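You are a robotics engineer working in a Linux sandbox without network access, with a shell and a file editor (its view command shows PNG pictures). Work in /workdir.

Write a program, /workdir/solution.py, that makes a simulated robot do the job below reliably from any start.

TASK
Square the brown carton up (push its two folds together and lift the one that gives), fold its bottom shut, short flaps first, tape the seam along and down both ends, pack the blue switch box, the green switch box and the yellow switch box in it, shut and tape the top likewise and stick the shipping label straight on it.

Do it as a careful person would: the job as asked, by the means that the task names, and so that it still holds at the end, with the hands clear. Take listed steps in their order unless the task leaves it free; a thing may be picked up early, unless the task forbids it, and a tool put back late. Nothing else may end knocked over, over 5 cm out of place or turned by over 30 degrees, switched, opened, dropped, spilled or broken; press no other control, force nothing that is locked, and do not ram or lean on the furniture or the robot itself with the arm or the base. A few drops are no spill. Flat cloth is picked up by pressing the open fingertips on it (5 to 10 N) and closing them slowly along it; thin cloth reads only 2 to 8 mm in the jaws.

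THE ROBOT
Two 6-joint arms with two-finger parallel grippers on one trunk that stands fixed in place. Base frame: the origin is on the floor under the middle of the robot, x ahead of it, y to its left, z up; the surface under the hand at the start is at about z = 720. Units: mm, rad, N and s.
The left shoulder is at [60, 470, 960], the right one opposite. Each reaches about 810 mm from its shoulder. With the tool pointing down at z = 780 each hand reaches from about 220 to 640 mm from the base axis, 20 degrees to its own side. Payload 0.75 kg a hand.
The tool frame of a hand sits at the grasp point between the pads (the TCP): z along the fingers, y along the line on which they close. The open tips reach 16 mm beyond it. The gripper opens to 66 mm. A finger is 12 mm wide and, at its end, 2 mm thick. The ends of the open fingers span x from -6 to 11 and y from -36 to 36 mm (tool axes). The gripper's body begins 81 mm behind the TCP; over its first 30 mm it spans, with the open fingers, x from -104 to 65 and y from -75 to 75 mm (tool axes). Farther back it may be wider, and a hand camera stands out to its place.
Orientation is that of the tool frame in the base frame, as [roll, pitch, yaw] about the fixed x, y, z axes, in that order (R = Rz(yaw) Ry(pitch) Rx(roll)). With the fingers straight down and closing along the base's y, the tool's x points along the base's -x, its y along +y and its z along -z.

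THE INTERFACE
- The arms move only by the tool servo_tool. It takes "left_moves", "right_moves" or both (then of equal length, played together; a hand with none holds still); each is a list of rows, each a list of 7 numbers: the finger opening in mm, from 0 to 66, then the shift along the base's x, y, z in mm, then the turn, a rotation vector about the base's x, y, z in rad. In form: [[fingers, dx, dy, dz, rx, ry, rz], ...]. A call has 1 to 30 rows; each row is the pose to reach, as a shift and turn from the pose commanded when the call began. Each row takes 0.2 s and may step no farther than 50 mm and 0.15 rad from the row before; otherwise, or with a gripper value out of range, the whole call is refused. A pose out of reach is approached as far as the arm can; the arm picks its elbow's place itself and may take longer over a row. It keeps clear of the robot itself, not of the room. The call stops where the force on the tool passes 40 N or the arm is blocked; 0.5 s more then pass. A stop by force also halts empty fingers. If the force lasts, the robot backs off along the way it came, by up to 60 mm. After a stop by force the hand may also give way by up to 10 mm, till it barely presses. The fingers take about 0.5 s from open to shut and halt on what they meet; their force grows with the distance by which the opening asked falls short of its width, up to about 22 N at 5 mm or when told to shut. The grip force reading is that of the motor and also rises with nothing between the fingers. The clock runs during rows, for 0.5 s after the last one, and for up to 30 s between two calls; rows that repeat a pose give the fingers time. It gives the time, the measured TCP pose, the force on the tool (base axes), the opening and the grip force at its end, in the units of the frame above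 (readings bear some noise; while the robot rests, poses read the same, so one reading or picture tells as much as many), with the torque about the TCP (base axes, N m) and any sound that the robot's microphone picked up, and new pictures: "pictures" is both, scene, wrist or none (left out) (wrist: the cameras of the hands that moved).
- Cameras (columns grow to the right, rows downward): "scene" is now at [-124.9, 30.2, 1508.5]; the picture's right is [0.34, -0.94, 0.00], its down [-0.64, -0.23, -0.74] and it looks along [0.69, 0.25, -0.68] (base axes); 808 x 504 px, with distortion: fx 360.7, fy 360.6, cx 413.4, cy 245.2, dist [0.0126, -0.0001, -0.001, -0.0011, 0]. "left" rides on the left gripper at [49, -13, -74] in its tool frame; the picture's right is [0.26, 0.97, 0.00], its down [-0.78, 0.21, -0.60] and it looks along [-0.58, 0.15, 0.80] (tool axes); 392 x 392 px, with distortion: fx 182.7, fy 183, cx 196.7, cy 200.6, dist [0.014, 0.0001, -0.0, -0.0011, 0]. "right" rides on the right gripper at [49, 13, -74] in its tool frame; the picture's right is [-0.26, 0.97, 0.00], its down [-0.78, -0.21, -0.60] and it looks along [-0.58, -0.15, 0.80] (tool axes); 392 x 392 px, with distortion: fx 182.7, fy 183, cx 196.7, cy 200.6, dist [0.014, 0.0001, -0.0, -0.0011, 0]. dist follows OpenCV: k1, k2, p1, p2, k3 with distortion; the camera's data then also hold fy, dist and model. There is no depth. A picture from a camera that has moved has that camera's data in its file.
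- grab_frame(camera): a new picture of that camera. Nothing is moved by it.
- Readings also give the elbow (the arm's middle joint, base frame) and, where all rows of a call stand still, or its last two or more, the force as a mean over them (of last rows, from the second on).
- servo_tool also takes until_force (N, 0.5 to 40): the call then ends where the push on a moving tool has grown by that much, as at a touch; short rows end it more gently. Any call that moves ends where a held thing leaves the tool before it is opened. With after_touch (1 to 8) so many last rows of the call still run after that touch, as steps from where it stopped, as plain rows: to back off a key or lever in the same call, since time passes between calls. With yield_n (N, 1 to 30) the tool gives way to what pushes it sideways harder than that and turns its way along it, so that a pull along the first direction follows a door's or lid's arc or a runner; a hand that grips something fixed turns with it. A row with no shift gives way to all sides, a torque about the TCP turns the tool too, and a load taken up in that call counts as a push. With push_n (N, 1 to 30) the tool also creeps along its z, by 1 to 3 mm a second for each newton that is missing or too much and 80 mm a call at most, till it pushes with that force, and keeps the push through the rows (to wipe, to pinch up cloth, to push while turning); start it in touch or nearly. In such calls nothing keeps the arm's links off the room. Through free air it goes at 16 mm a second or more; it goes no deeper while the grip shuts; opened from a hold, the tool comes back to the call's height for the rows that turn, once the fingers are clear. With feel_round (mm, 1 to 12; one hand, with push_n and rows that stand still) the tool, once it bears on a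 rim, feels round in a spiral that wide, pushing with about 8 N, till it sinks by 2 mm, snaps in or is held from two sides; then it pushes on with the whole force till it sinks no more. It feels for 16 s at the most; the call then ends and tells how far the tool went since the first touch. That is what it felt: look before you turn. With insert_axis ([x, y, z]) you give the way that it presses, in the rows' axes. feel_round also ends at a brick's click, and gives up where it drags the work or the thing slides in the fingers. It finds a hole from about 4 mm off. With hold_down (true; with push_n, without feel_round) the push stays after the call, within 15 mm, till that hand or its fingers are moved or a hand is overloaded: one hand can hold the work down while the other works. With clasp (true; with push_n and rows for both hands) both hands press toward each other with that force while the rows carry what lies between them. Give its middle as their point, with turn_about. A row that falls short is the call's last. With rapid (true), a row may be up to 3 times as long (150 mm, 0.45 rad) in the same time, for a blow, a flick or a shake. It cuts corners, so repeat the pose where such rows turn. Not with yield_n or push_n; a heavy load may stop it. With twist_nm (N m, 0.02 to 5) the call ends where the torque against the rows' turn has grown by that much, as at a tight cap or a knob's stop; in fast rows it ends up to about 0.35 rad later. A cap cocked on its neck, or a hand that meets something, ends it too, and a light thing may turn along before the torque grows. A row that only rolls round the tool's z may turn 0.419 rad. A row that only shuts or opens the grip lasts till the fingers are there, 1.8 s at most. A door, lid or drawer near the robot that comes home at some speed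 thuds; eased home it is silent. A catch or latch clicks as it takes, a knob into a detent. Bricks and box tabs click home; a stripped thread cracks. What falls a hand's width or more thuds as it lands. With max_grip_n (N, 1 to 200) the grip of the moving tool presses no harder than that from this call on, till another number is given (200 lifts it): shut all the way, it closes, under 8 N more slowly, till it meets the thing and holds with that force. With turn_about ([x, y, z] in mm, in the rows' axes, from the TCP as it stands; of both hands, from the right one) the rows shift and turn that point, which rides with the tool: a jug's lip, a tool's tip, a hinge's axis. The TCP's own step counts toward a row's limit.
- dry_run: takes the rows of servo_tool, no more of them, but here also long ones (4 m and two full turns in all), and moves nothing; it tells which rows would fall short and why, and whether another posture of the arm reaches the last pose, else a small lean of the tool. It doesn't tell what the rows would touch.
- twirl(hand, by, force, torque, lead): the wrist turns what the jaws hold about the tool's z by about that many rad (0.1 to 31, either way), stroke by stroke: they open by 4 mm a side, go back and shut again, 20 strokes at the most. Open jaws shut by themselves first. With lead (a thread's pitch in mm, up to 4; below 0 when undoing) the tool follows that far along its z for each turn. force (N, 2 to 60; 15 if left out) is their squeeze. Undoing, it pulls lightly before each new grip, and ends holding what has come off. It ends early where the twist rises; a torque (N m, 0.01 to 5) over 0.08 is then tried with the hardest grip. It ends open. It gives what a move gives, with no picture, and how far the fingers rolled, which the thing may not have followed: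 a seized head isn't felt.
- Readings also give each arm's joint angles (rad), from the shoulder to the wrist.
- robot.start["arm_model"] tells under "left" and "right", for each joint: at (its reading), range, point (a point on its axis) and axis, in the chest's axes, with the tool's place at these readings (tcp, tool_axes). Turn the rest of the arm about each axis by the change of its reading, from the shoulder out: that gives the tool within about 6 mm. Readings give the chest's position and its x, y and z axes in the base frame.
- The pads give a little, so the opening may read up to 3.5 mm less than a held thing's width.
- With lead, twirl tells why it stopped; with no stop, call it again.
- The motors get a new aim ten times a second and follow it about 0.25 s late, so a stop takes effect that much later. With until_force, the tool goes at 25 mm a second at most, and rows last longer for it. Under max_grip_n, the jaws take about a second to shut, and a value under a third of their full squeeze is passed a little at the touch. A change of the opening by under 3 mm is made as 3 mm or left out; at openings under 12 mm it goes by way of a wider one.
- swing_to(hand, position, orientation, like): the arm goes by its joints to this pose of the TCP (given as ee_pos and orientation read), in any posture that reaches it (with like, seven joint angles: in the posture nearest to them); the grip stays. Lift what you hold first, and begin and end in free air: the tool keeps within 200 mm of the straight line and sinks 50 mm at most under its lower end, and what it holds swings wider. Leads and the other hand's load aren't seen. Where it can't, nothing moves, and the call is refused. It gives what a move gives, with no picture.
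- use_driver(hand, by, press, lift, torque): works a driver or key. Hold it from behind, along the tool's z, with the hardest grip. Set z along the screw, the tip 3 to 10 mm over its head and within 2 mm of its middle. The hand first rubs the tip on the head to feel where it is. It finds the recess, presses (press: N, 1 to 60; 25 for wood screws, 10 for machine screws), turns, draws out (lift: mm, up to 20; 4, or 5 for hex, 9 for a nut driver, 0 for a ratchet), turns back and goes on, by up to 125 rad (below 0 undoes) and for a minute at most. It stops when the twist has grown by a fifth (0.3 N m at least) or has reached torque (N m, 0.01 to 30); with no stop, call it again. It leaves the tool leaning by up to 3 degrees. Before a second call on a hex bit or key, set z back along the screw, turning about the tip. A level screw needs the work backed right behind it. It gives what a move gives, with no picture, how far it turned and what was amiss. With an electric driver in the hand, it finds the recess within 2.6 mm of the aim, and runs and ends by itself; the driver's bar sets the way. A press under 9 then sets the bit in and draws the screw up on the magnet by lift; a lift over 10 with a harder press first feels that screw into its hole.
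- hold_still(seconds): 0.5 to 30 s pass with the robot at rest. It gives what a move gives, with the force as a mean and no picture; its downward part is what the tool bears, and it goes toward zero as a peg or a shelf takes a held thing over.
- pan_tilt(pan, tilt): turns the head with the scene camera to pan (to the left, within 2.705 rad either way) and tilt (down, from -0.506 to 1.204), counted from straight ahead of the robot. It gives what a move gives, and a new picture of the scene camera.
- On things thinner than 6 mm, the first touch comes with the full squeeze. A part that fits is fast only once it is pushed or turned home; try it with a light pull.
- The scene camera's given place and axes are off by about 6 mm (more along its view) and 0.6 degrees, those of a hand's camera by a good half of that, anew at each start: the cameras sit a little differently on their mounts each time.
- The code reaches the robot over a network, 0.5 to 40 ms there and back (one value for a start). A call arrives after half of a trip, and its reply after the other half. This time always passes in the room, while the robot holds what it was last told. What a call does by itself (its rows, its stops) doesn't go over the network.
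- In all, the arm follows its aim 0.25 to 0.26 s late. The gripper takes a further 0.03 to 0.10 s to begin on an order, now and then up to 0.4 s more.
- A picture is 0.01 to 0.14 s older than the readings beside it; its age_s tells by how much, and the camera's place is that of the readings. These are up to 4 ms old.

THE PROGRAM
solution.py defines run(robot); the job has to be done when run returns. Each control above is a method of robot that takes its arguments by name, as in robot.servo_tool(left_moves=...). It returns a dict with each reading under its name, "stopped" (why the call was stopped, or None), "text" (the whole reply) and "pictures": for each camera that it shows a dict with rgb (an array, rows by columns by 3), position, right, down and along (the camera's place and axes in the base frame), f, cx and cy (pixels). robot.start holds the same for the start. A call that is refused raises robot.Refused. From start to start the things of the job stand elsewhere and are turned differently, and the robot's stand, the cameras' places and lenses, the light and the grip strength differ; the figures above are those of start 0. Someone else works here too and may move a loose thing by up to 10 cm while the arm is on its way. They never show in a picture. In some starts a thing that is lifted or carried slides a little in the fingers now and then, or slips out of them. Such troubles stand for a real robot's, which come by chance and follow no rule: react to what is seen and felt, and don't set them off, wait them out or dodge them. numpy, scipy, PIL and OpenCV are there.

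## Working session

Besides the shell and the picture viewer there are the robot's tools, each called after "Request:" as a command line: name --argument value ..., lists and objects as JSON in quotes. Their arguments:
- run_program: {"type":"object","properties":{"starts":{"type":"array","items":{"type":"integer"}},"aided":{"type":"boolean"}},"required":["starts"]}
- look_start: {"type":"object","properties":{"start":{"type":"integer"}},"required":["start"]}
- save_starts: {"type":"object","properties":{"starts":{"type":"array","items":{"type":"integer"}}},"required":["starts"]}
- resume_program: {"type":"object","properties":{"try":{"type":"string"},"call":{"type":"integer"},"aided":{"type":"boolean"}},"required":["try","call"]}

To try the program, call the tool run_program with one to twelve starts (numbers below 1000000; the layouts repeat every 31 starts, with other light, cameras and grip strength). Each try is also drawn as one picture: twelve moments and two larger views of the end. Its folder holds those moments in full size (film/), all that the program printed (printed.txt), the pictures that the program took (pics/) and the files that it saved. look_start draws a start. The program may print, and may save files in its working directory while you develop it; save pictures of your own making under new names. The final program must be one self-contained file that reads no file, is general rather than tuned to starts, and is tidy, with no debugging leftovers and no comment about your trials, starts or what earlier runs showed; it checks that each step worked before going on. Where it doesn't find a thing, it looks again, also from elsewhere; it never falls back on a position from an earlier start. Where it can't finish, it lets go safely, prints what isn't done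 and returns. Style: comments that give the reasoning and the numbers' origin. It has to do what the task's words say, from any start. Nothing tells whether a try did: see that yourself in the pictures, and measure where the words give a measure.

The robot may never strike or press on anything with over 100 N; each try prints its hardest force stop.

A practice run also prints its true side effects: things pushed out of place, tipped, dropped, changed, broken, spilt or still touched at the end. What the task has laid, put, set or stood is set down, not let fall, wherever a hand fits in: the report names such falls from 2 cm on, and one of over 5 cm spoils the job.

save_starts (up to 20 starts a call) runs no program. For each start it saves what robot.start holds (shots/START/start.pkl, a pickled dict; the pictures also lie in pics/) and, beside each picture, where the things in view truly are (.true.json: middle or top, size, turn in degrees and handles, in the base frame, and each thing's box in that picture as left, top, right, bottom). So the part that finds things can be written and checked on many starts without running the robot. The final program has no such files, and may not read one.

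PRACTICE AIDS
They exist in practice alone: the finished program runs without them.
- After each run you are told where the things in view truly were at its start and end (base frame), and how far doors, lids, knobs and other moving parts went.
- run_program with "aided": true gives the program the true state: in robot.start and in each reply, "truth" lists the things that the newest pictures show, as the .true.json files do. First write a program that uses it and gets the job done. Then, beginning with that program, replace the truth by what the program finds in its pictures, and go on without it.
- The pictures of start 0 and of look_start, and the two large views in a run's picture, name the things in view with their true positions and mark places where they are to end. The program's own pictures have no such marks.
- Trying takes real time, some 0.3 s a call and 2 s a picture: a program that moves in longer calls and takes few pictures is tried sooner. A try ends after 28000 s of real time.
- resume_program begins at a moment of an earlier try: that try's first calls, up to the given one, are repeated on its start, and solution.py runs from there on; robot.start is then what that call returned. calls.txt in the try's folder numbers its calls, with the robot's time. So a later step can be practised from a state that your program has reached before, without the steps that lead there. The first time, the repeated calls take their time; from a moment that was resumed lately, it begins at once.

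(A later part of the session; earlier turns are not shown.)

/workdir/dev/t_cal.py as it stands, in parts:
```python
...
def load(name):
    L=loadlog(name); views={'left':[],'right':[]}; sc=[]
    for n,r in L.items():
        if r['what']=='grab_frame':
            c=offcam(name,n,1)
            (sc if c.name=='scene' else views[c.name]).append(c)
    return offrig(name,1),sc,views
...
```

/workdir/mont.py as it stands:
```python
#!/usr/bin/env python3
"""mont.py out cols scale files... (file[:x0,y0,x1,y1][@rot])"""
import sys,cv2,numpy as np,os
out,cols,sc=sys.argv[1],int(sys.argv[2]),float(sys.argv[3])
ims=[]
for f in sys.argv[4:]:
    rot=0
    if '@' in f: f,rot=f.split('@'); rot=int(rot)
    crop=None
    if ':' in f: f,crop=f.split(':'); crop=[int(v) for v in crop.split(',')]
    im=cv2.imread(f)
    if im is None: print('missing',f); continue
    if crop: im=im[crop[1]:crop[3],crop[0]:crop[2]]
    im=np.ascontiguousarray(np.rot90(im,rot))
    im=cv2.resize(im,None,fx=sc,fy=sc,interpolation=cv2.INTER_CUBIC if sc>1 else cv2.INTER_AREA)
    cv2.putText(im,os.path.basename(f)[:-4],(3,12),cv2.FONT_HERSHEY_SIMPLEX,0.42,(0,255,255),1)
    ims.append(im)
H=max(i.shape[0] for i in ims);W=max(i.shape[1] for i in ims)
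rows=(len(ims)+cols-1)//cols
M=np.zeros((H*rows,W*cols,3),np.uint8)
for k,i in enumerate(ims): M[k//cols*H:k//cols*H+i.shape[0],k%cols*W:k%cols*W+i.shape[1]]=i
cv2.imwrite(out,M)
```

```bash
cd /workdir; cat src/a_geom.py src/b_arm.py
```

```text
import cv2
import numpy as np
from scipy.spatial.transform import Rotation

cv2.setNumThreads(1)

# ----------------------------------------------------------------------------------------------
# Geometry.  Millimetres, radians and newtons in the base frame; a pose is (point, rotation).
# ----------------------------------------------------------------------------------------------
X, Y, Z = np.eye(3)
DEG = np.pi / 180
BENCH = 720.0                      # height of the bench top


def vec(*values):
    return np.array(values, float)


def norm(v):
    return float(np.linalg.norm(v))


def unit(v):
    return np.asarray(v, float) / norm(v)


def wrap(angle, period=2 * np.pi):
    return (angle + period / 2) % period - period / 2


def rot_x(a):
    c, s = np.cos(a), np.sin(a)
    return np.array([[1, 0, 0], [0, c, -s], [0, s, c]])


def rot_y(a):
    c, s = np.cos(a), np.sin(a)
    return np.array([[c, 0, s], [0, 1, 0], [-s, 0, c]])


def rot_z(a):
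    c, s = np.cos(a), np.sin(a)
    return np.array([[c, -s, 0], [s, c, 0], [0, 0, 1]])


def from_rotvec(v):
    return cv2.Rodrigues(np.asarray(v, float))[0]


def to_rotvec(R):
    return Rotation.from_matrix(R).as_rotvec()


def from_rpy(rpy):
    return rot_z(rpy[2]) @ rot_y(rpy[1]) @ rot_x(rpy[0])


def heading(v):
    return float(np.arctan2(v[1], v[0]))


def level(angle):
    """The level unit vector with this heading."""
    return vec(np.cos(angle), np.sin(angle), 0)


def compose(a, b):
    return a[0] + a[1] @ b[0], a[1] @ b[1]


def invert(a):
    return -a[1].T @ a[0], a[1].T


# ----------------------------------------------------------------------------------------------
# The arms.  Link lengths and joint ranges are those of robot.start["arm_model"].
# ----------------------------------------------------------------------------------------------
SIDE = {"left": 1, "right": -1}
UPPER_ARM, FOREARM, HAND = vec(59.55, 0, 300), 300.0, 199.7
JOINT_LOW = vec(-3.054, -1.815, 0.035, -3.054, -1.833, -3.054)
JOINT_HIGH = vec(3.054, 1.222, 3.107, 3.054, 2.199, 3.054)
TOOL_IN_LINK = np.array([[0, 0, 1.0], [0, 1, 0], [-1, 0, 0]])
TIP = vec(2.5, 0, 16)              # middle of the shut fingers' ends, tool frame


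def aim(azimuth, dip, roll=0.0):
    """Tool rotation, from degrees: the fingers point to azimuth and dip below the level; without
    roll they close level and the hand's camera hangs underneath."""
    return rot_z(azimuth * DEG) @ rot_y(dip * DEG) @ rot_x(roll * DEG) @ TOOL_IN_LINK


def shoulder(side):
    return vec(60, 470 * SIDE[side], 960)


def chain(side, q):
    """TCP, tool rotation, and a point on and the direction of each joint's axis."""
    s, base = -SIDE[side], shoulder(side)
    waist = rot_z(s * q[0])
    upper = waist @ rot_y(q[1])
    fore = upper @ rot_y(q[2] - np.pi / 2)
    rolled = fore @ rot_x(s * q[3])
    hand = rolled @ rot_y(q[4])
    elbow = base + upper @ UPPER_ARM
    wrist = elbow + fore[:, 0] * FOREARM
    points = np.array([base, base, elbow, wrist, wrist, wrist])
    axes = np.array([s * Z, waist[:, 1], waist[:, 1], s * fore[:, 0], rolled[:, 1], s * hand[:, 0]])
    return wrist + hand[:, 0] * HAND, hand @ rot_x(s * q[5]) @ TOOL_IN_LINK, points, axes


def forward(side, q):
    return chain(side, q)[:2]


def inverse(side, p, R, near=None):
    """Elbow-up joint angles for a pose, in the wrist posture nearest to `near`; None out of reach."""
    s, upper = -SIDE[side], norm(UPPER_ARM)
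    w = p - R[:, 2] * HAND - shoulder(side)
    d = norm(w)
    if not 30 < d < upper + FOREARM - 0.01:
        return None
    kink = np.arctan2(UPPER_ARM[0], UPPER_ARM[2])
    lift = np.arctan2(np.hypot(w[0], w[1]), w[2]) - kink \
        - np.arccos((upper ** 2 + d ** 2 - FOREARM ** 2) / (2 * upper * d))
    bend = np.pi + kink - np.arccos((upper ** 2 + FOREARM ** 2 - d ** 2) / (2 * upper * FOREARM))
    M = (rot_z(heading(w)) @ rot_y(lift + bend - np.pi / 2)).T @ R @ TOOL_IN_LINK.T
    twist, roll = s * np.arctan2(M[1, 0], -M[2, 0]), s * np.arctan2(M[0, 1], M[0, 2])
    pitch = np.arccos(np.clip(M[0, 0], -1, 1))
    q = vec(s * heading(w), lift, bend, twist, pitch, roll)
    if near is None:
        return q
    flipped = vec(*q[:3], wrap(twist + np.pi), -pitch, wrap(roll + np.pi))
    return min(q, flipped, key=lambda c: np.abs(c - near).sum())


def joint_room(q):
    """How far the joints are from their nearest end; below 0 if the pose cannot be taken."""
    return -1.0 if q is None else float(np.minimum(q - JOINT_LOW, JOINT_HIGH - q).min())
# The joints are springs with dry friction.  Both were measured from commanded against read
# angles in free air; the link masses (kg) are those that explain the sag.
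GIVE = vec(11.5, 5.0, 4.2, 12.0, 7.0, 12.0) * 1e-3     # rad for each N m
STICK = vec(1.5, 3.5, 7.0, 3.5, 3.5, 3.0) * 1e-3       # rad by which a moving joint trails
STICK_PER_NM = vec(0, 2.9, 0, 0, 0, 0) * 1e-3
OPEN = 66.0


class Failed(Exception):
    """A step did not work and cannot be put right."""


class Arm:
    """One arm, in true coordinates: the readings' errors are constant joint offsets, which the
    survey finds, and sag and friction are added to each command beforehand."""

    def __init__(self, rig, side):
        self.rig, self.side = rig, side
        self.offset = np.zeros(6)          # true joint angles less those read
        self.mount = np.zeros(6)           # true camera place less the given one, tool frame
        self.goal = self.read()            # true joint angles last aimed at
        self.sent = forward(side, self.goal)   # the pose that the controller holds
        self.sense = np.zeros(6)           # which way each joint last moved, -1 to 1
        self.trim = np.zeros(6)            # correction found by settle()
        self.opening = OPEN
        self.load = None                   # (kg, centre in the tool frame) of a held thing

    def read(self):
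        return np.delete(np.array(self.rig.reading[self.side + "_joint angles"], float), 2)

    @property
    def pose(self):
        return forward(self.side, self.read() + self.offset)

    @property
    def target(self):
        return forward(self.side, self.goal)

    @property
    def tip(self):
        p, R = self.pose
        return p + R @ TIP

    @property
    def force(self):
        return np.array(self.rig.reading[self.side + "_ft_force"], float)

    @property
    def width(self):
        return float(self.rig.reading[self.side + "_grip_width"])

    def command(self, q, sense, push):
        """The pose to ask for so that the joints come to q and the tool pushes with `push`."""
        p, R, points, axes = chain(self.side, q)
        weights = [(0.25, 0.3 * points[1] + 0.7 * points[2], 2), (0.33, 0.4 * points[2] + 0.6 * points[3], 3),
                   (0.48, points[3] + R @ vec(-10, 0, 90), 6)]
        if self.load:
            weights.append((self.load[0], p + R @ self.load[1], 6))
        torque = np.zeros(6)
        for kg, centre, joints in weights:
            torque[:joints] += (np.cross(centre - points, -9.81 * kg * Z) * axes).sum(1)[:joints] / 1000
        pushing = (np.cross(p + R @ TIP - points, push) * axes).sum(1) / 1000
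        lead = (STICK + STICK_PER_NM * np.abs(torque)) * sense + GIVE * (pushing - torque) + self.trim
        return forward(self.side, np.clip(q - self.offset + lead, JOINT_LOW + 0.003, JOINT_HIGH - 0.003))

    def solve(self, p, R, near=None):
        q = inverse(self.side, np.asarray(p, float), R, self.goal if near is None else near)
        if q is None or joint_room(q - self.offset) < 0:
            raise Failed(f"the {self.side} hand cannot reach {np.round(p)}")
        return q


class Rig:
    """The robot: both arms, played together, and the cameras."""

    def __init__(self, robot):
        self.robot, self.reading = robot, robot.start
        self.left, self.right = Arm(self, "left"), Arm(self, "right")
        self.arms = (self.left, self.right)
        self.head = np.zeros(6)            # true place of the scene camera less the given one

    def call(self, name, **arguments):
        reply = getattr(self.robot, name)(**arguments)
        if "left_joint angles" in reply:
            self.reading = reply
        return reply

    def play(self, rows, push=None, rest=0, **options):
        """Play rows of (joint angles, opening), as many for each arm.  False if the robot stopped."""
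        plans = {}
        for arm, steps in rows.items():
            force = np.zeros(3) if push is None else np.asarray(push.get(arm, np.zeros(3)), float)
            q_before, sense, plans[arm] = arm.goal, arm.sense, []
            for q, opening in list(steps) + [steps[-1]] * rest:
                sense = np.clip(sense + (q - q_before) / 0.002, -1, 1)
                plans[arm].append((q, opening, sense, arm.command(q, sense, force)))
                q_before = q
        plans = self._within_step_limits(plans)
        count = len(next(iter(plans.values())))
        for first in range(0, count, 30):
            moves = {arm.side + "_moves": [
                [float(opening), *map(float, p - arm.sent[0]), *map(float, to_rotvec(R @ arm.sent[1].T))]
                for _, opening, _, (p, R) in plan[first:first + 30]] for arm, plan in plans.items()}
            stopped = self.call("servo_tool", **moves, **options)["stopped"]
            for arm, plan in plans.items():
                arm.goal, arm.opening, arm.sense, arm.sent = plan[first:first + 30][-1]
                if stopped:
                    arm.goal, arm.sent = arm.read() + arm.offset, forward(arm.side, arm.read())
                    arm.sense, arm.trim = np.zeros(6), np.zeros(6)
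            if stopped:
                return False
        return True

    @staticmethod
    def _within_step_limits(plans):
        """Split any row that the added corrections made longer than servo_tool allows."""
        result = {arm: [] for arm in plans}
        before = {arm: arm.sent for arm in plans}
        for row in zip(*plans.values()):
            steps = {arm: (entry[3][0] - before[arm][0], to_rotvec(entry[3][1] @ before[arm][1].T))
                     for arm, entry in zip(plans, row)}
            parts = 1 + int(max(max(norm(d) / 48, norm(v) / 0.14) for d, v in steps.values()))
            for arm, entry in zip(plans, row):
                (p, R), (d, v) = before[arm], steps[arm]
                result[arm] += [(*entry[:3], (p + d * k / parts, from_rotvec(v * k / parts) @ R))
                                for k in range(1, parts + 1)]
                before[arm] = entry[3]
        return result

    def move(self, paths, speed=150.0, **options):
        """Straight lines through poses, or (point, rotation, opening), as many for each arm."""
        rows = {arm: [] for arm in paths}
        now = {arm: (*arm.target, arm.opening, arm.goal) for arm in paths}
        for stage in zip(*paths.values()):
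            legs = {arm: (np.asarray(to[0], float) - now[arm][0], to_rotvec(to[1] @ now[arm][1].T))
                    for arm, to in zip(paths, stage)}
            # A row lasts 0.2 s; a turn counts as the way of a point 250 mm from its axis.
            count = max(1, *(int(np.ceil(max(norm(d), 250 * norm(v)) / (0.2 * speed) - 0.01))
                             for d, v in legs.values()))
            for arm, to in zip(paths, stage):
                (p, R, opening, q), (d, v) = now[arm], legs[arm]
                opening = to[2] if len(to) > 2 else opening
                for k in range(1, count + 1):
                    q = arm.solve(p + d * k / count, from_rotvec(v * k / count) @ R, q)
                    rows[arm].append((q, opening))
                now[arm] = (p + d, to[1], opening, q)
        return self.play(rows, **options)

    def swing(self, goals, **options):
        """Go by the joints to these angles: the way for large changes of posture."""
        count = 1
        for arm, q in goals.items():
            arm.trim = np.zeros(6)
            way = [forward(arm.side, arm.goal + (q - arm.goal) * k / 8) for k in range(9)]
            count = max(count, *(int(np.ceil(8 * max(norm(b[0] - a[0]) / 42, norm(to_rotvec(b[1] @ a[1].T)) / 0.13)))
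                                 for a, b in zip(way, way[1:])), int(np.abs(q - arm.goal).max() / 0.15))
        return self.play({arm: [(arm.goal + (q - arm.goal) * k / count, arm.opening) for k in range(1, count + 1)]
                          for arm, q in goals.items()}, **options)

    def settle(self, *arms, within=1.5):
        """In free air, work off what is left of the arms' error."""
        for _ in range(3):
            off = [arm for arm in arms if norm(arm.pose[0] - arm.target[0]) > within]
            if not off:
                return
            for arm in off:
                error = arm.goal - arm.read() - arm.offset
                wrong = np.abs(error) > 0.0012
                short = wrong & (error * arm.sense >= 0)
                arm.trim = np.clip(arm.trim + np.where(short, error, 0.5 * error * wrong), -0.02, 0.02)
                arm.sense = np.where(wrong, np.sign(error), arm.sense)
            self.play({arm: [(arm.goal, arm.opening)] for arm in off})

    def grip(self, arm, opening, **options):
        return self.play({arm: [(arm.goal, opening)]}, **options)

    def resync(self, arm):
        """servo_tool's rows count from a pose that it does not tell; swing_to sets that pose."""
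        p, R = arm.command(arm.goal, arm.sense, np.zeros(3))
        self.call("swing_to", hand=arm.side, position=[float(v) for v in p],
                  orientation=[float(v) for v in Rotation.from_matrix(R).as_euler("xyz")],
                  like=[float(v) for v in np.insert(arm.goal - arm.offset, 2, 0)])
        arm.sent = (p, R)

    def look(self, name="scene"):
        """A new picture, with its camera where it truly is."""
        picture = self.call("grab_frame", camera=name)["pictures"][name]
        return Camera(picture, self, name)
```

```bash
cd /workdir; cat dev/harness.py dev/s7.py dev/s4.py build.py show.sh
```

```text
import pickle as _pk, glob as _glob, os as _os, time as _time, traceback as _tb
np.set_printoptions(suppress=True,precision=1,linewidth=220)
def say(*a):
    with open('log.txt','a') as f: print(*a,file=f)
class DevRig(Rig):
    def __init__(s,robot):
        super().__init__(robot); s.n=0; s.mem={}; s.truth={}; s.pend=None; s.t0=_time.time()
        s.note(robot.start)
        if RESUME:
            f=sorted(_glob.glob(f'/workdir/runs/{RESUME[0].rstrip("/")}/state_{RESUME[1]:03d}.pkl'))[0]
            arms,s.head,s.mem=_pk.load(open(f,'rb')); s.n=RESUME[1]
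            for a,d in zip(s.arms,arms): a.__dict__.update(d)
    def note(s,r):
        for t in r.get('truth') or []: s.truth[t['name'].replace('brown carton','c').replace(' switch box','')]=dict(t,n=s.n)
    def state(s): return ([{k:v for k,v in a.__dict__.items() if k!='rig'} for a in s.arms],s.head,s.mem)
    def save(s): _pk.dump(s.state(),open(f'state_{s.n:03d}.pkl','wb'))
    def call(s,name,**kw):
        s.save(); r=super().call(name,**kw); s.n+=1; s.note(r); s.reply=r
        rec={k:v for k,v in r.items() if k not in('pictures',)}; rec.update(n=s.n,what=name,reading={k:v for k,v in s.reading.items() if k not in('pictures','text','truth','arm_model')})
        rec['cams']={c:{k:v for k,v in p.items() if k!='rgb'} for c,p in (r.get('pictures') or {}).items()}
        for c,p in (r.get('pictures') or {}).items(): cv2.imwrite(f'c{s.n:03d}_{c}.png',p['rgb'][:,:,::-1])
        with open('log.pkl','ab') as f: _pk.dump(rec,f)
        for l in r['text'].split('\n'):
            if 'sound' in l or 'heard' in l or 'short' in l or 'left the' in l: say('   !',l[:200])
        return r
    def play(s,rows,*a,**kw):
        ok=super().play(rows,*a,**kw)
        for arm in rows:
            p,R=arm.pose; t,T=arm.target
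            say(f"#{s.n} t{s.reading['time_s']} {arm.side[0]} tip{arm.tip} e{p-t} a{to_rotvec(R@T.T)/DEG} F{arm.force} w{arm.width}",(s.reply['stopped'] or '')[:90])
        s.save(); return ok
    def T(s,*names,fresh=True):
        o=[]
        for k,t in sorted(s.truth.items()):
            if (not names or any(k==n or (n[-1]=='*' and n[:-1] in k) for n in names)) and (not fresh or t['n']==s.n):
                if 'now' in t: o.append(f"{''.join(w[:2] for w in k.split()[1:3])}={t['now']:.0f}")
                else: o.append(f"{k}{[int(v) for v in t.get('centre',t.get('top'))]} yaw{t['yaw']:.0f} tilt{t.get('tilt')}")
        say(f'   T#{s.n}',' '.join(o))
    def snap(s,*cams):
        out=[s.look(c) for c in cams or ('scene',)]; return out[0]
def overlay(name,camera,shapes,fit=None,sc=2):
    im=cv2.resize(np.ascontiguousarray(camera.rgb[:,:,::-1]),None,fx=sc,fy=sc,interpolation=cv2.INTER_CUBIC)
    for sh in shapes:
        for u in sh.outline(camera,3)[2]: cv2.circle(im,tuple(int(v) for v in np.round((u+.5)*sc-.5)),0,(255,0,255),-1)
    if name: cv2.imwrite(name,im)
    return im
def run(robot):
    rig=DevRig(robot)
    try: main(rig)
    except Exception:
        say('\n'.join(l for l in _tb.format_exc().split('\n')[3:] if l[:4]!='    '))
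    rig.save(); say('real time',round(_time.time()-rig.t0),'cpu',round(_time.process_time()))
def tcp(tip,R,*o): return (np.asarray(tip,float)-R@TIP,R,*o)
def ang(rig,cam='scene'):
    c=rig.look(cam); rig.T('c','c *'); return c
def goto(rig,goals):
    rig.swing({a:a.solve(*g[:2]) for a,g in goals.items()})
def brief(rig,cam='scene'):
    c=rig.look(cam); t=rig.truth; f=lambda k:('%.0f'%t[k]['now'] if k in t and t[k]['n']==rig.n else '?')
    w=[t[k]['now'] if 'back' not in k else 180-t[k]['now'] for k in ('c left wall','c right wall','c back wall') if k in t and t[k]['n']==rig.n]
    b=t.get('c'); 
    say(f'   T#{rig.n} wall',w[:1],'bottom FLBR',*[f(f'c {s} bottom flap') for s in('front','left','back','right')],'top',*[f(f'c {s} top flap') for s in('front','left','back','right')],
        (b['centre'],b['yaw'],b['tilt']) if b and b['n']==rig.n else '')
    rig.wall=w[0] if w else None
    return c
def tpose(rig,shift=(4,1,0)):
    """true pose of the carton from the truth list (needs a picture just before)"""
    t=rig.truth; P=[];Q=[]; f=lambda k:k in t and t[k]['n']==rig.n
    w=[t[k]['now'] if 'back' not in k else 180-t[k]['now'] for k in ('c left wall','c right wall','c back wall') if f(k)]
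    w=w[0]*DEG if w else np.pi/2; names=('front','left','back','right')
    fl=[t[f'c {s} {e} flap']['now']*DEG if f(f'c {s} {e} flap') else 0 for e in('bottom','top') for s in names]
    sh=carton_shape(w,fl)
    for k,c in zip(['c']+[f'c {s} wall' for s in names[1:]]+[f'c {s} {e} flap' for e in('bottom','top') for s in names],sh.centres):
        if f(k): P.append(c);Q.append(t[k]['centre'])
    P,Q=np.array(P),np.array(Q); R=Rotation.align_vectors(Q-Q.mean(0),P-P.mean(0))[0].as_matrix()
    return (Q.mean(0)-R@P.mean(0)+shift,R),w,fl
def gun_truth(rig,cam='scene'):
    rig.look(cam); t=rig.truth.get('red tape gun')
    say(f'   G#{rig.n}',{k:v for k,v in t.items() if k not in('name','box')} if t else None); return t
def P_(rig,*hs): return {a:[h[a] for h in hs] for a in hs[0]}
def qs(goals): say('   q',*[f"{a.side[0]}{np.round(inverse(a.side,*g[:2],a.goal),2).tolist() if inverse(a.side,*g[:2],a.goal) is not None else None}" for a,g in goals.items()])
def main(rig):
    L,A=rig.arms
    brief(rig); (p0,Rc),w,fl=tpose(rig); az=heading(Rc[:,0]); mid=p0+Rc[:,2]*81; mid[2]=898; t=level(az)
    def hand(arm,a,r=62,out=0,dip=None):
        s=-SIDE[arm.side]; dip=dip or min(3+a*0.75,36 if s<0 else 60); a=a*DEG
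        tip=mid+s*t*(111.5-r*np.sin(a)+(3+out)*np.cos(a))+Z*(r*np.cos(a)+(3+out)*np.sin(a))
        return tcp(tip,aim(az/DEG+(0 if s<0 else 180),dip),66)
    both=lambda *a,**k:{x:hand(x,*a,**k) for x in rig.arms}
    h=both(0,out=30); qs(h); qs(both(90,62)); L.opening=A.opening=66
    goto(rig,{x:(v[0]+Z*20,v[1]) for x,v in h.items()}); rig.move(P_(rig,h))
    for aa in ((0,),(5,),(12,),(25,),(45,),(25,10),(45,70),(90,),(70,45)):
        rig.move(P_(rig,*[both(a) for a in aa]),50); say(aa); brief(rig)
        if rig.wall<65 or rig.wall>115: break
ROLLER=vec(-183.5,-37,8)
def gpose(c,t,phi):
    u=-Z*np.cos(phi*DEG)+t*np.sin(phi*DEG); w=np.cross(Z,t); R=np.column_stack([-u,np.cross(w,u),-w]); return c-R@ROLLER,R
def main(rig):
    L,A=rig.arms; t=level(170*DEG)
    c=vec(490,-230,733+12)
    rig.move({A:[gpose(c+20*Z,t,0)]},80)
    for s,h in ((0,0),(0,-10),(0,-18),(0,-26),(30,-26),(70,-26),(110,-24)):
        rig.move({A:[gpose(c+s*t+h*Z,t,0)]},40)
    gun_truth(rig,'right'); rig.snap('left'); rig.snap()
    rig.move({A:[gpose(c+130*t+40*Z,t,0)]},40)
    gun_truth(rig,'right'); rig.snap('left'); rig.snap()
#!/usr/bin/env python3
"""build.py [script.py [resume_try call]] : library + dev harness + script -> solution.py ; 'final' -> library only"""
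import sys,glob
lib='\n\n'.join(open(f).read().rstrip('\n')+'\n' for f in sorted(glob.glob('/workdir/src/*.py')))
open('/workdir/dev/lib.py','w').write(lib)
if len(sys.argv)>1:
    if sys.argv[1]=='final': out=lib
    else:
        res=repr((sys.argv[2],int(sys.argv[3]))) if len(sys.argv)>3 else 'None'
        out=lib+'\n\nRESUME='+res+'\n'+open('/workdir/dev/harness.py').read()+'\n\n'+open(sys.argv[1]).read()
    compile(out,'solution.py','exec'); open('/workdir/solution.py','w').write(out)
#!/bin/bash
# show.sh RUN [cols scale crop] : log + montage of scene pictures
d=$(ls -d /workdir/runs/$1* | head -1); cut -c1-${W:-175} $d/log.txt | tail -${N:-60}
python3 /workdir/mont.py /workdir/v/a.png ${2:-4} ${3:-1} $(ls $d/c*_scene.png | tail -${M:-12} | sed "s/\$/:${4:-180,100,620,400}/")
```

```bash
cd /workdir; cat src/c_vision.py src/d_things.py src/e_find.py src/f_survey.py
```

```text
# ----------------------------------------------------------------------------------------------
# Seeing.  Things are sets of blocks of known size; their outlines are fitted to colour edges.
# ----------------------------------------------------------------------------------------------
# Colour as (log R/G, log G/B), which shading hardly changes, and its spread over lights and cameras.
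HUES = {"carton": ((0.22, 0.37), 0.13), "blue": ((-0.62, -0.68), 0.38), "green": ((-0.95, 0.62), 0.42),
        "yellow": ((0.22, 1.3), 0.5), "red": ((1.0, 0.12), 0.38), "roll": ((0.42, 0.72), 0.2)}


class Camera:
    """A picture and where it was taken from."""

    def __init__(self, picture, rig, name):
        self.name, self.rgb, self.maps = name, picture["rgb"], {}
        self.focal, self.centre = vec(picture["f"], picture["fy"]), vec(picture["cx"], picture["cy"])
        self.lens = np.array(picture["dist"], float)
        u, _, v = np.linalg.svd(np.column_stack([picture["right"], picture["down"], picture["along"]]))
        self.given = (np.array(picture["position"], float), u @ v)
        if name == "scene":
            self.place(rig.head)
        else:
            arm = getattr(rig, name)
            self.joints = arm.read()
            self.in_tool = compose(invert(forward(name, self.joints)), self.given)
            self.place(arm.mount, arm.offset)

    def place(self, error, offset=None):
        """Put the camera where these errors of its mount and of the arm's joints have it."""
        p, R = self.given if offset is None else self.in_tool
        self.p, self.R = p + error[:3], from_rotvec(error[3:]) @ R
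        if offset is not None:
            self.p, self.R = compose(forward(self.name, self.joints + offset), (self.p, self.R))
        return self

    def _distort(self, xy):
        x, y, (k1, k2, p1, p2, k3) = xy[..., 0], xy[..., 1], self.lens
        r2 = np.minimum(x * x + y * y, 9)
        gain = 1 + r2 * (k1 + r2 * (k2 + r2 * k3))
        return np.stack([x * gain + 2 * p1 * x * y + p2 * (r2 + 2 * x * x),
                         y * gain + 2 * p2 * x * y + p1 * (r2 + 2 * y * y)], -1)

    def project(self, points):
        local = (np.asarray(points, float) - self.p) @ self.R
        return self._distort(local[..., :2] / np.maximum(local[..., 2:], 1e-3)) * self.focal + self.centre

    def rays(self, pixels):
        wanted = (np.asarray(pixels, float) - self.centre) / self.focal
        xy = wanted
        for _ in range(4):
            xy = xy + wanted - self._distort(xy)
        return np.concatenate([xy, np.ones_like(xy[..., :1])], -1) @ self.R.T

    def shows(self, pixels, rim=3):
        size = vec(*self.rgb.shape[1::-1])
        return ((pixels >= rim) & (pixels <= size - 1 - rim)).all(-1)

    def map(self, name):
        """Brightness ("light"), or how like a named colour each pixel is, from 0 to 1."""
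        if name not in self.maps:
            if name == "light":
                result = self.rgb.max(2)
            elif name == "hue":
                logs = np.log(cv2.GaussianBlur(self.rgb.astype(np.float32), (0, 0), 0.6) + 8)
                result = logs[..., :2] - logs[..., 1:]
            else:
                hue, spread = HUES[name]
                away = self.map("hue") - np.float32(hue)
                if name == "yellow":           # only too little blue sets it apart from brown
                    away = np.dstack([2.5 * away[..., 0], np.minimum(away[..., 1], 0)])
                result = np.clip(1.2 - np.linalg.norm(away, axis=-1) / (2 * spread), 0, 1)
            self.maps[name] = result.astype(np.float32)
        return self.maps[name]

    def sample(self, name, pixels):
        pixels = np.clip(pixels, -10, 2000).astype(np.float32)
        flat = pixels.ndim == 2
        values = cv2.remap(self.map(name), pixels[None] if flat else pixels, None, cv2.INTER_LINEAR)
        return values[0] if flat else values

    def at(self, name, points):
        return self.sample(name, self.project(points))


class Shape:
    """Blocks of one colour: centres, and axes as columns that are half a side long."""

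    def __init__(self, colour, centres, axes):
        self.colour, self.centres, self.axes = colour, np.array(centres, float), np.array(axes, float)

    def posed(self, pose):
        return Shape(self.colour, pose[0] + self.centres @ pose[1].T, pose[1] @ self.axes)

    def points(self, block, local):
        return self.centres[block] + np.einsum("nij,nj->ni", self.axes[block], local)

    def depth(self, origin, rays):
        """How far along each ray the shape is met; infinite where it is missed."""
        back = np.linalg.inv(self.axes)
        start = np.einsum("nij,nj->ni", back, origin - self.centres)
        way = np.einsum("nij,mj->mni", back, rays)
        way = np.where(np.abs(way) < 1e-12, 1e-12, way)
        a, b = (-1 - start) / way, (1 - start) / way
        enter, leave = np.minimum(a, b).max(-1), np.maximum(a, b).min(-1)
        return np.where((enter < leave) & (enter > 0), enter, np.inf).min(1)

    def outline(self, camera, spacing=8.0):
        """Points of the outline in the picture: their block, place in it, pixel and outward normal."""
        blocks, places, tangents = [], [], []
        eyes = np.linalg.solve(self.axes, (camera.p - self.centres)[..., None])[..., 0]
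        for n, eye in enumerate(eyes):
            for k, i, j in ((0, 1, 2), (1, 2, 0), (2, 0, 1)):
                half = norm(self.axes[n][:, k])
                count = int(2 * half / spacing)
                for si, sj in ((1, 1), (1, -1), (-1, 1), (-1, -1)):
                    if count and (si * eye[i] > 1) != (sj * eye[j] > 1):
                        local = np.empty((count, 3))
                        local[:, k], local[:, i], local[:, j] = (np.arange(count) + 0.5) / count * 2 - 1, si, sj
                        blocks += [n] * count
                        places.append(local)
                        tangents.append(np.tile(self.axes[n][:, k] / half, (count, 1)))
        blocks, places = np.array(blocks), np.vstack(places)
        points = self.points(blocks, places)
        pixels = camera.project(points)
        normals = (camera.project(points + np.vstack(tangents)) - pixels)[:, ::-1] * (1, -1)
        inward = camera.project(points + 0.01 * (self.centres[blocks] - points)) - pixels
        normals *= (-np.sign((inward * normals).sum(1)) / (np.linalg.norm(normals, axis=1) + 1e-9))[:, None]
        keep = ((points - camera.p) @ camera.R[:, 2] > 20) & camera.shows(pixels)
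        for out in (0.15, 2.5):            # an edge with more of the shape just beyond it shows no contrast
            keep[keep] = np.isinf(self.depth(camera.p, camera.rays(pixels[keep] + out * normals[keep])))
        return blocks[keep], places[keep], pixels[keep], normals[keep]


def block(colour, size, centre=(0, 0, 0)):
    return Shape(colour, [centre], [np.diag(size) / 2])


def find_edges(camera, colour, pixels, normals, reach):
    """Along each normal, where the colour ends.  Ends against black are the arms in the way."""
    steps = np.arange(-reach - 3, reach + 3.01, 0.5)
    line = pixels[:, None] + normals[:, None] * steps[None, :, None]
    light, shown = camera.sample("light", line), camera.shows(line, 0)
    kernel = np.float32([[0.4, 0.6, 0.8, 1, 1, 1, 0, -1, -1, -1, -0.8, -0.6, -0.4]]) / 4.8
    drop = cv2.filter2D(camera.sample(colour, line), -1, kernel)[:, 6:-6]
    drop = drop * shown[:, 12:] * shown[:, :-12]
    if colour != "dark":
        drop = drop * (light[:, 12:] > np.maximum(0.5 * light[:, :-12], 45))
    steps = steps[6:-6]
    best = np.argmax(drop * (1 - 0.4 * (steps / reach) ** 2), 1)
    inner, row = np.clip(best, 1, len(steps) - 2), np.arange(len(best))
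    a, b, c = drop[row, inner - 1], drop[row, inner], drop[row, inner + 1]
    fine = np.clip(0.5 * (a - c) / np.minimum(a - 2 * b + c, -1e-6), -1, 1)
    return steps[inner] + 0.5 * fine, (b > 0.25) & (best == inner) & (a > 0) & (c > 0)


class Fit:
    """Adjusts numbers till the outlines of scene(numbers), a list of (camera, shape), lie on the
    pictures' edges.  `spread` is how far each number may well be from `prior`."""

    def __init__(self, scene, start, spread, reaches=(16, 10, 6, 4, 3), prior=None, spacing=8.0):
        x, spread = np.array(start, float), np.array(spread, float)
        prior = x.copy() if prior is None else np.array(prior, float)
        for reach in reaches:
            matches, self.expected = [], 0
            for camera, shape in scene(x):
                blocks, places, pixels, normals = shape.outline(camera, spacing)
                if len(pixels):
                    self.expected += len(pixels)
                    away, found = find_edges(camera, shape.colour, pixels, normals, reach)
                    pixels = pixels + normals * away[:, None]
                    blocks, places, pixels, normals = blocks[found], places[found], pixels[found], normals[found]
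                matches.append((blocks, places, pixels, normals))

            def misses(numbers):
                return np.concatenate([((camera.project(shape.points(b, local)) - pixels) * normals).sum(1)
                                       for (camera, shape), (b, local, pixels, normals) in zip(scene(numbers), matches)])

            miss = misses(x)
            slope = np.stack([(misses(x + step * 1e-3) - miss) * 1e3 for step in np.diag(spread)], 1)
            scale, change = max(reach / 5, 0.6), np.zeros(len(x))
            for round_ in range(8):        # false matches fade out by their weights
                weight = (1 + ((miss + slope @ change) / (scale * (3 if round_ < 2 else 1.5))) ** 2) ** -2 / (2 * scale) ** 2
                normal = slope.T @ (slope * weight[:, None]) + np.eye(len(x))
                change = -np.linalg.solve(normal, slope.T @ (weight * miss) + (x - prior) / spread)
            x = x + change * spread
        self.x, self.matches = x, matches
        self.doubt = np.sqrt(np.diag(np.linalg.inv(normal))) * spread
        self.misses = miss + slope @ change
        self.hits = int((np.abs(self.misses) < 1.2).sum())
        self.share = self.hits / max(self.expected, 1)
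        scene(x)
# ----------------------------------------------------------------------------------------------
# The things of the job, with the sizes measured on them.
# ----------------------------------------------------------------------------------------------
# Carton frame: origin in the middle of the front wall (the long wall that lies on the bench at
# first), x along it toward the right wall, y toward the top, z toward the back wall.
LENGTH, WIDTH, HEIGHT, FLAP, CARD = 220.0, 160.0, 102.0, 80.0, 3.5
FLAT = 2 * DEG                     # corner angle of the folded carton; squared it is 90 degrees
FRONT, LEFT, BACK, RIGHT = range(4)
BOX = vec(115, 52, 46)
BOXES = ("blue", "green", "yellow")


def carton_walls(corner):
    """Middle, direction, inward normal, half length and half height of each wall.  The short
    flaps are creased 4 mm lower than the long ones, which close over them."""
    along, inward = vec(np.cos(corner), 0, np.sin(corner)), vec(np.sin(corner), 0, -np.cos(corner))
    layer = (Z - inward) * CARD / 2 * np.cos(corner)
    return [(np.zeros(3), X, Z, LENGTH / 2, HEIGHT / 2),
            (-LENGTH / 2 * X + WIDTH / 2 * along + layer, along, inward, WIDTH / 2, HEIGHT / 2 - 4),
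            (WIDTH * along + layer, X, -Z, LENGTH / 2, HEIGHT / 2),
            (LENGTH / 2 * X + WIDTH / 2 * along, along, -inward, WIDTH / 2, HEIGHT / 2 - 4)]


def carton_shape(corner, flaps=np.zeros(8)):
    """Flap angles count inward from in line with the wall: the bottom's four, then the top's."""
    walls = carton_walls(corner)
    centres = [middle for middle, *_ in walls]
    axes = [np.column_stack([along * half, Y * high, inward * CARD / 2]) for _, along, inward, half, high in walls]
    for n, angle in enumerate(flaps):
        (middle, along, inward, half, high), end = walls[n % 4], Y * (1 if n > 3 else -1)
        out, face = end * np.cos(angle) + inward * np.sin(angle), inward * np.cos(angle) - end * np.sin(angle)
        centres.append(middle + end * high + out * FLAP / 2)
        axes.append(np.column_stack([along * (half - 3), out * FLAP / 2, face * CARD / 2]))
    return Shape("carton", centres, axes)


def on_bench(place, height=0.0):
    """The pose of (x, y, heading) at this height over the bench."""
    return vec(place[0], place[1], BENCH + height), rot_z(place[2])


def flat_shape(place):
    return FLAT_SHAPE.posed(on_bench(place, CARD / 2))


def box_shape(colour, place, lift=0.0):
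    return block(colour, BOX).posed(on_bench(place, BOX[2] / 2 + lift))


FLAT_SHAPE = carton_shape(FLAT)
# ----------------------------------------------------------------------------------------------
# Finding things anywhere on the bench: templates are slid over a view from straight above.
# ----------------------------------------------------------------------------------------------
AREA = ((120.0, 820.0), (-860.0, 560.0))       # x and y of all the bench that a hand can reach


def from_above(camera, name, height, cell):
    xs, ys = (np.arange(*span, cell) for span in AREA)
    return camera.at(name, np.stack([*np.meshgrid(xs, ys, indexing="ij"), np.full((len(xs), len(ys)), height)], -1))


def search(layers, template, radius, cell, angles):
    """Best (x, y, heading) and score.  template(u, v) gives a weight for each layer."""
    half = int(radius / cell)
    dx, dy = np.meshgrid(*[np.arange(-half, half + 1) * cell] * 2, indexing="ij")
    best = (-np.inf, None)
    for angle in angles:
        c, s = np.cos(angle), np.sin(angle)
        total = sum(cv2.filter2D(layer, -1, weights.astype(np.float32), borderType=cv2.BORDER_CONSTANT)
                    for layer, weights in zip(layers, template(c * dx + s * dy, c * dy - s * dx)))
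        i, j = np.unravel_index(np.argmax(total), total.shape)
        if total[i, j] > best[0]:
            best = (float(total[i, j]), vec(AREA[0][0] + i * cell, AREA[1][0] + j * cell, angle))
    return best[1], best[0]


def rectangle(u, v, length, width):
    return ((np.abs(u) < length / 2) & (np.abs(v) < width / 2)).astype(float)


def mean_of(mask):
    return mask / max(mask.sum(), 1)


def find_flat_carton(camera):
    """(x, y, heading) of the folded carton, or None."""
    cell, length, width = 5.0, LENGTH + WIDTH, HEIGHT + 2 * FLAP
    brown = from_above(camera, "carton", BENCH + 10, cell)
    # Black is the robot in front of the bench, and speaks neither for nor against.
    vote = (2 * np.clip(1.3 * brown, 0, 1) - 1) * (from_above(camera, "light", BENCH + 10, cell) > 85)

    def template(u, v):
        inside = rectangle(u, v, length, width)
        return [(2 * inside - rectangle(u, v, length + 40, width + 40)) / inside.sum()]

    middle, score = search([vote.astype(np.float32)], template, 265, cell, np.arange(0, 180, 3) * DEG)
    if score < 0.5:
        return None
    fits = []
    for angle in (middle[2], middle[2] - np.pi):
        start = vec(*(middle[:2] - WIDTH / 2 * level(angle)[:2]), angle)
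        place = Fit(lambda x: [(camera, flat_shape(x))], start, (10, 10, 0.05), (8, 5, 3)).x
        # The dark slots between the flaps lie off the middle, and tell one end from the other.
        p, R = on_bench(place, 12)
        ys = np.r_[-125:-55:4, 55:125:4]
        light = camera.at("light", p + np.array([[(x, y, 0) for y in ys] for x in np.arange(34.0, 67)]) @ R.T).mean(1)
        fits.append((light.min() / np.median(light), place))
    return min(fits, key=lambda f: f[0])[1]


def find_box(camera, colour):
    """(x, y, heading) of a switch box on the bench, or None: a coloured top with a pale label."""
    cell, top = 3.0, BENCH + BOX[2]
    coloured = from_above(camera, colour, top, cell)
    light = from_above(camera, "light", top, cell)
    pale = (np.linalg.norm(from_above(camera, "hue", top, cell) - 0.05, axis=-1) < 0.3) & (light > 90)

    def template(u, v):
        face, label = rectangle(u, v, BOX[0], BOX[1]), rectangle(u, v, 80, 40)
        ends = face * (np.abs(u) > 42)
        round_ = rectangle(u, v, BOX[0] + 40, BOX[1] + 40) - rectangle(u, v, BOX[0] + 8, BOX[1] + 8)
        return [mean_of(ends) + 0.4 * mean_of(face - label - ends > 0) - 0.6 * mean_of(label) - 0.8 * mean_of(round_),
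                0.3 * mean_of(label) - 0.3 * mean_of(ends)]

    place, score = search([coloured, pale.astype(np.float32)], template, 95, cell, np.arange(0, 180, 6) * DEG)
    if score < 0.45:
        return None
    return Fit(lambda x: [(camera, box_shape(colour, x))], place, (6, 6, 0.08), (4, 3, 3), spacing=5).x
# ----------------------------------------------------------------------------------------------
# The survey.  The hands are up to 6 degrees and 2 cm from where they read, so each first looks at
# the carton and the boxes from all sides; the errors are those that make all pictures agree.
# ----------------------------------------------------------------------------------------------
PARKED = vec(-0.35, -0.45, 1.95, 0, 1.45, 0)       # drawn back and turned out, off the head's view
HEAD = {"pan": -0.15, "tilt": 0.9}                 # shows all of the bench that the hands reach
# Azimuth from the shoulder's, dip, roll and distance: a set in which no two errors look alike.
VIEWS = ((-50, 50, -80, 440), (50, 70, 80, 340), (-25, 90, 80, 340), (50, 110, 80, 340),
         (25, 110, 0, 260), (-50, 110, -80, 340), (50, 70, 40, 440), (-25, 70, -80, 340))
VIEW_SPOT = {"left": vec(400, 70, BENCH), "right": vec(410, -170, BENCH)}
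CAMERA_AT, CAMERA_ALONG = vec(49, 0, -74), vec(-0.58, 0, 0.81)
ARM_SPREAD = np.r_[vec(1.5, 0.7, 0.7, 2.5, 1.5, 2.5) * DEG, [3.5] * 3, [0.3 * DEG] * 3]
HEAD_SPREAD = np.r_[[6.0] * 3, [0.5 * DEG] * 3]


def park(rig, *arms):
    rig.swing({arm: PARKED for arm in arms or rig.arms})


def viewing(spot, R, distance):
    """The pose with this rotation whose camera looks at the spot."""
    return spot - R @ (CAMERA_AT + distance * CAMERA_ALONG), R


def find_parts(camera):
    places = {colour: find_box(camera, colour) for colour in BOXES}
    places["carton"] = find_flat_carton(camera)
    return {name: place for name, place in places.items() if place is not None}


def part_shape(name, place):
    return flat_shape(place) if name == "carton" else box_shape(name, place)


def take_views(rig, arm):
    spot, s, views = VIEW_SPOT[arm.side], SIDE[arm.side], []
    for azimuth, dip, roll, distance in VIEWS:
        R = aim(heading(spot - shoulder(arm.side)) / DEG + s * azimuth, dip, s * roll)
        rig.swing({arm: inverse(arm.side, *viewing(spot, R, distance))}, rest=1)
        views.append(rig.look(arm.side))
    park(rig, arm)
    return views


def calibrate(rig, scene, views, places):
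    """Fit the cameras' and joints' errors together with the places of the things."""
    errors = {}
    for side, cameras in views.items():
        shapes = [part_shape(*item) for item in places.items()]
        errors[side] = Fit(lambda x: [(camera.place(x[6:], x[:6]), shape) for camera in cameras for shape in shapes],
                           np.zeros(12), ARM_SPREAD, (40, 28, 20, 14, 10), spacing=14).x

    def everything(x):
        cameras = [scene.place(x[:6])] + [camera.place(x[at + 6:at + 12], x[at:at + 6])
                                          for side, at in (("left", 6), ("right", 18)) for camera in views[side]]
        shapes = [part_shape(name, place) for name, place in zip(places, x[30:].reshape(-1, 3))]
        return [(camera, shape) for camera in cameras for shape in shapes]

    seen = np.concatenate(list(places.values()))
    fit = Fit(everything, np.r_[np.zeros(6), errors["left"], errors["right"], seen],
              np.r_[HEAD_SPREAD, ARM_SPREAD, ARM_SPREAD, [30, 30, 0.1] * len(places)],
              (12, 8, 6, 4, 3), prior=np.r_[np.zeros(30), seen])
    rig.head = fit.x[:6]
    for arm, error in zip(rig.arms, (fit.x[6:18], fit.x[18:30])):
        arm.goal = arm.goal - arm.offset + error[:6]
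        arm.offset, arm.mount = error[:6], error[6:]
    return fit, dict(zip(places, fit.x[30:].reshape(-1, 3)))


def survey(rig):
    for arm in rig.arms:
        rig.resync(arm)
    park(rig)
    rig.call("pan_tilt", **HEAD)
    after = find_parts(rig.look())
    for _ in range(3):
        before, views = after, {arm.side: take_views(rig, arm) for arm in rig.arms}
        scene = rig.look()
        after = find_parts(scene)
        # Only what lay still all the while is of use.
        still = {name: place for name, place in after.items()
                 if name in before and norm(place[:2] - before[name][:2]) < 3}
        if "carton" in still:
            fit, places = calibrate(rig, scene, views, still)
            if fit.share > 0.4:
                return fit, places
    raise Failed("the hands' cameras could not be matched with the head's")
```

```bash
cd /workdir; cat dev/s2.py dev/s3.py dev/s5.py dev/s6.py; cat start0/pics/000_scene.json | head -50; ls start0/pics; python3 - <<'E'
import json
d=json.load(open('/workdir/shots/1/pics/000_scene.true.json')) if True else None
for t in (d if isinstance(d,list) else d.get('things',d)): print(t)
E
```

```text
def main(rig):
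    L,Rr=rig.arms
    p,R=Rr.pose; rig.move({Rr:[(p+vec(0,-10,50),R)],L:[(L.target[0]+vec(0,25,60),L.target[1])]}); brief(rig)
    rig.move({Rr:[(p+vec(0,-40,90),R)],L:[(L.target[0]+vec(0,25,130),L.target[1])]}); 
    for a in rig.arms: rig.resync(a)
    brief(rig); (p0,Rc),w,fl=tpose(rig); say(p0,w/DEG)
    W=lambda *v:p0+Rc@vec(*v); az=heading(Rc[:,0])/DEG
    L.opening=Rr.opening=0
    def hands(a,r=60,out=4):
        o={}
        for arm,s in ((L,-1),(Rr,1)):
            a_=a*DEG; tip=W(s*(110-r*np.sin(a_)+out*np.cos(a_)),-47-r*np.cos(a_)-out*np.sin(a_),110)
            o[arm]=tcp(tip,aim(az+(25 if s<0 else 150),35,90*0))
        return o
    P=lambda *hs:{a:[h[a] for h in hs] for a in rig.arms}
    h=hands(0,60,30); goto(rig,{a:(v[0]+Z*100,v[1]) for a,v in h.items()}); rig.move(P(h))
    for a in (15,30,50):
        rig.move(P(hands(a)),60); brief(rig)
    rig.move(P(hands(25),hands(0)),60); brief(rig)
    for a in (50,70,90):
        rig.move(P(hands(a-20),hands(a)),60); brief(rig)
    rig.move(P(hands(60),hands(30)),60); brief(rig)
def main(rig):
    A=rig.right; A.opening=0
    for R,tip in ((aim(0,90),vec(380,-620,720)),(aim(10,50,90),vec(520,-620,720))):
        goto(rig,{A:tcp(tip+120*Z,R)}); rig.move({A:[tcp(tip+20*Z,R)]}); rig.move({A:[tcp(tip,R)]},50)
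        for dz in (4,8,12,16,20): rig.move({A:[tcp(tip-dz*Z,R)]},50)
        for d in (X,Y):
            for k in (4,8,12,6,0,-6,-12,-6,0): rig.move({A:[tcp(tip-20*Z+k*d,R)]},50)
        for dz in (15,10,5,0): rig.move({A:[tcp(tip-dz*Z,R)]},50)
        rig.move({A:[tcp(tip+120*Z,R)]})
def main(rig):
    L,A=rig.arms
    az=-87.81*DEG; mid=vec(394.4,-221.9,803.4)+level(az)*17.2
    def hands(mid,az,turn,dip,out):
        T=rot_z(az)@rot_x(-turn*DEG); o={}
        for arm,s in ((L,-1),(A,1)):
            R=T@aim(90+90*s,0,90*s); R=R@rot_y(-dip*DEG); o[arm]=tcp(mid+T@vec(s*(112+out),0,38),R,50)
        return o
    push=lambda az,f:{L:level(az)*f,A:-level(az)*f}
    to=vec(400,-220,720+131); az2=-90*DEG
    def see():
        brief(rig); (p,R),w,fl=tpose(rig); say('      tips in carton',[(R.T@(a.tip-p)).round(1) for a in rig.arms]); return abs((R.T@(L.tip-p))[1])<15
    for ks in ((0.15,0.3,0.45,0.6),(0.75,0.9,1)):
        rig.move(P_(rig,*[hands(mid+(to-mid)*vec(k,k,0)+85*Z,az+(az2-az)*k,90*k,0,0) for k in ks]),100,push=push(az+(az2-az)*ks[-1],10)); see()
    to[2]=mid[2]+85
    rig.call('hold_still',seconds=6); see()
    for dip in (5,10,14,18,22,26,32):
        rig.move(P_(rig,hands(to,az2,90,dip,0)),50,push=push(az2,10)); say('dip',dip)
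        if not see(): break
def main(rig):
    L,A=rig.arms
    brief(rig); (p0,Rc),w,fl=tpose(rig)
    a=p0+Rc@vec(-110,0,0); b=p0+Rc@vec(110+160*np.cos(w),0,160*np.sin(w)); mid=(a+b)/2; mid[2]=875; az=heading(b-a); say(a,b,az/DEG)
    def hands(mid,az,w,out=0,op=30):
        half=np.sqrt(220**2+160**2+2*220*160*np.cos(w))/2-op/2/np.tan(w/2)+3.5/np.sin(w/2)+out
        return {L:tcp(mid-half*level(az),aim(az/DEG,25),op),A:tcp(mid+half*level(az),aim(min(az/DEG+180,126),25),op)}
    h=hands(mid,az,w,55); qs(h)
    rig.move({x:[(x.target[0]+vec(0,50*SIDE[x.side],80),x.target[1])] for x in rig.arms})
    goto(rig,{x:(v[0]+Z*60,v[1]) for x,v in h.items()}); rig.move(P_(rig,h))
    rig.move(P_(rig,hands(mid,az,w,0)),50); brief(rig)
    to=vec(400,-220,875); az2=-54*DEG
    rig.move(P_(rig,*[hands(mid+(to-mid)*k,az+(az2-az)*k,w+(90*DEG-w)*k) for k in (0.25,0.5,0.75,1)]),60); brief(rig)
    rig.move(P_(rig,*[hands(to,az2,t*DEG) for t in (100,110)]),60); brief(rig)
    rig.move(P_(rig,*[hands(to,az2,t*DEG) for t in (100,90,80,70)]),60); brief(rig)
    rig.move(P_(rig,*[hands(to,az2,t*DEG) for t in (90,110,120,130)]),60); brief(rig)
    rig.move(P_(rig,*[hands(to,az2,t*DEG) for t in (140,)]),60); brief(rig)
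    rig.call('hold_still',seconds=10)
    rig.move(P_(rig,*[hands(to,az2,t*DEG) for t in (120,100,90,80,70)]),60); brief(rig)
    rig.move(P_(rig,hands(to,az2,70*DEG,40)),60); brief(rig)
    rig.call('hold_still',seconds=10); brief(rig)
{"position": [-124.9, 30.2, 1508.5], "right": [0.3448, -0.9387, 0.0], "down": [-0.6351, -0.2333, -0.7363], "along": [0.6911, 0.2539, -0.6767], "f": 360.7, "cx": 413.4, "cy": 245.2, "fy": 360.6, "dist": [0.0126, -0.0001, -0.001, -0.0011, 0], "model": "radial", "age_s": 0.043}000_left.json
000_left.png
000_right.json
000_right.png
000_scene.json
000_scene.png
{'name': 'blue switch box', 'centre': [446.0, 123.0, 743.0], 'size': [115.0, 52.0, 46.0], 'yaw': 10.0, 'tilt': 0, 'foot_top_z': [720.0, 766.0], 'box': [314, 163, 347, 212]}
{'name': 'brown carton inside', 'top': [331.0, -77.0, 803.0], 'size': [208.0, 148.0], 'yaw': -87.0}
{'name': 'green switch box', 'centre': [434.0, 207.0, 743.0], 'size': [115.0, 52.0, 46.0], 'yaw': 2.0, 'tilt': 0, 'foot_top_z': [720.0, 766.0], 'box': [284, 171, 312, 221]}
{'name': 'yellow switch box', 'centre': [428.0, 296.0, 743.0], 'size': [115.0, 52.0, 46.0], 'yaw': 9.0, 'tilt': 0, 'foot_top_z': [720.0, 766.0], 'box': [245, 177, 278, 228]}
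{'name': 'shipping label', 'centre': [609.0, 221.0, 795.0], 'size': [76.0, 114.0, 0.0], 'yaw': -105.0, 'tilt': 0, 'foot_top_z': [794.0, 796.0], 'box': [265, 114, 306, 148]}
{'name': 'brown carton left wall', 'centre': [373.0, -44.0, 728.0], 'moves': 'turns', 'axis': [-1.0, -0.06, 0.0], 'pivot': [378.0, -124.0, 729.0], 'now': 2.0, 'shut_open': [90.0, 0.0], 'box': [364, 185, 433, 227]}
{'name': 'brown carton left bottom flap', 'centre': [286.0, -49.0, 728.0], 'handles': [[255.0, -77.0, 729.0]], 'moves': 'turns', 'axis': [0.06, -1.0, 0.03], 'pivot': [327.0, -47.0, 728.0], 'now': 0.0, 'shut_open': [90.0, 0.0], 'box': [372, 214, 440, 255]}
{'name': 'brown carton front bottom flap', 'centre': [284.0, -80.0, 722.0], 'handles': [[250.0, -46.0, 722.0]], 'moves': 'turns', 'axis': [-0.06, 1.0, 0.0], 'pivot': [325.0, -77.0, 722.0], 'now': 0.0, 'shut_open': [90.0, 0.0], 'box': [377, 217, 464, 257]}
{'name': 'brown carton left top flap', 'centre': [461.0, -39.0, 728.0], 'handles': [[493.0, -37.0, 728.0]], 'moves': 'turns', 'axis': [-0.06, 1.0, -0.03], 'pivot': [420.0, -42.0, 728.0], 'now': 0.0, 'shut_open': [90.0, 0.0], 'box': [362, 162, 423, 196]}
{'name': 'brown carton front top flap', 'centre': [466.0, -69.0, 722.0], 'handles': [[499.0, -67.0, 722.0]], 'moves': 'turns', 'axis': [0.06, -1.0, 0.0], 'pivot': [426.0, -71.0, 722.0], 'now': 0.0, 'shut_open': [90.0, 0.0], 'box': [363, 162, 425, 185]}
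{'name': 'brown carton back wall', 'centre': [385.0, -234.0, 731.0], 'moves': 'turns', 'axis': [-1.0, -0.06, 0.0], 'pivot': [391.0, -344.0, 729.0], 'now': 178.0, 'shut_open': [90.0, 0.0], 'box': [424, 169, 517, 216]}
{'name': 'brown carton back bottom flap', 'centre': [293.0, -239.0, 731.0], 'handles': [[263.0, -277.0, 731.0]], 'moves': 'turns', 'axis': [0.06, -1.0, 0.0], 'pivot': [334.0, -237.0, 731.0], 'now': 0.0, 'shut_open': [90.0, 0.0], 'box': [435, 200, 527, 243]}
{'name': 'brown carton back top flap', 'centre': [476.0, -229.0, 731.0], 'handles': [[508.0, -227.0, 731.0]], 'moves': 'turns', 'axis': [-0.06, 1.0, 0.0], 'pivot': [435.0, -231.0, 731.0], 'now': 0.0, 'shut_open': [90.0, 0.0], 'box': [419, 147, 503, 183]}
{'name': 'label feeder', 'centre': [634.0, 214.0, 757.0], 'size': [120.0, 118.0, 75.0], 'yaw': -105.0, 'tilt': 0, 'foot_top_z': [720.0, 795.0], 'box': [262, 108, 321, 159]}
```

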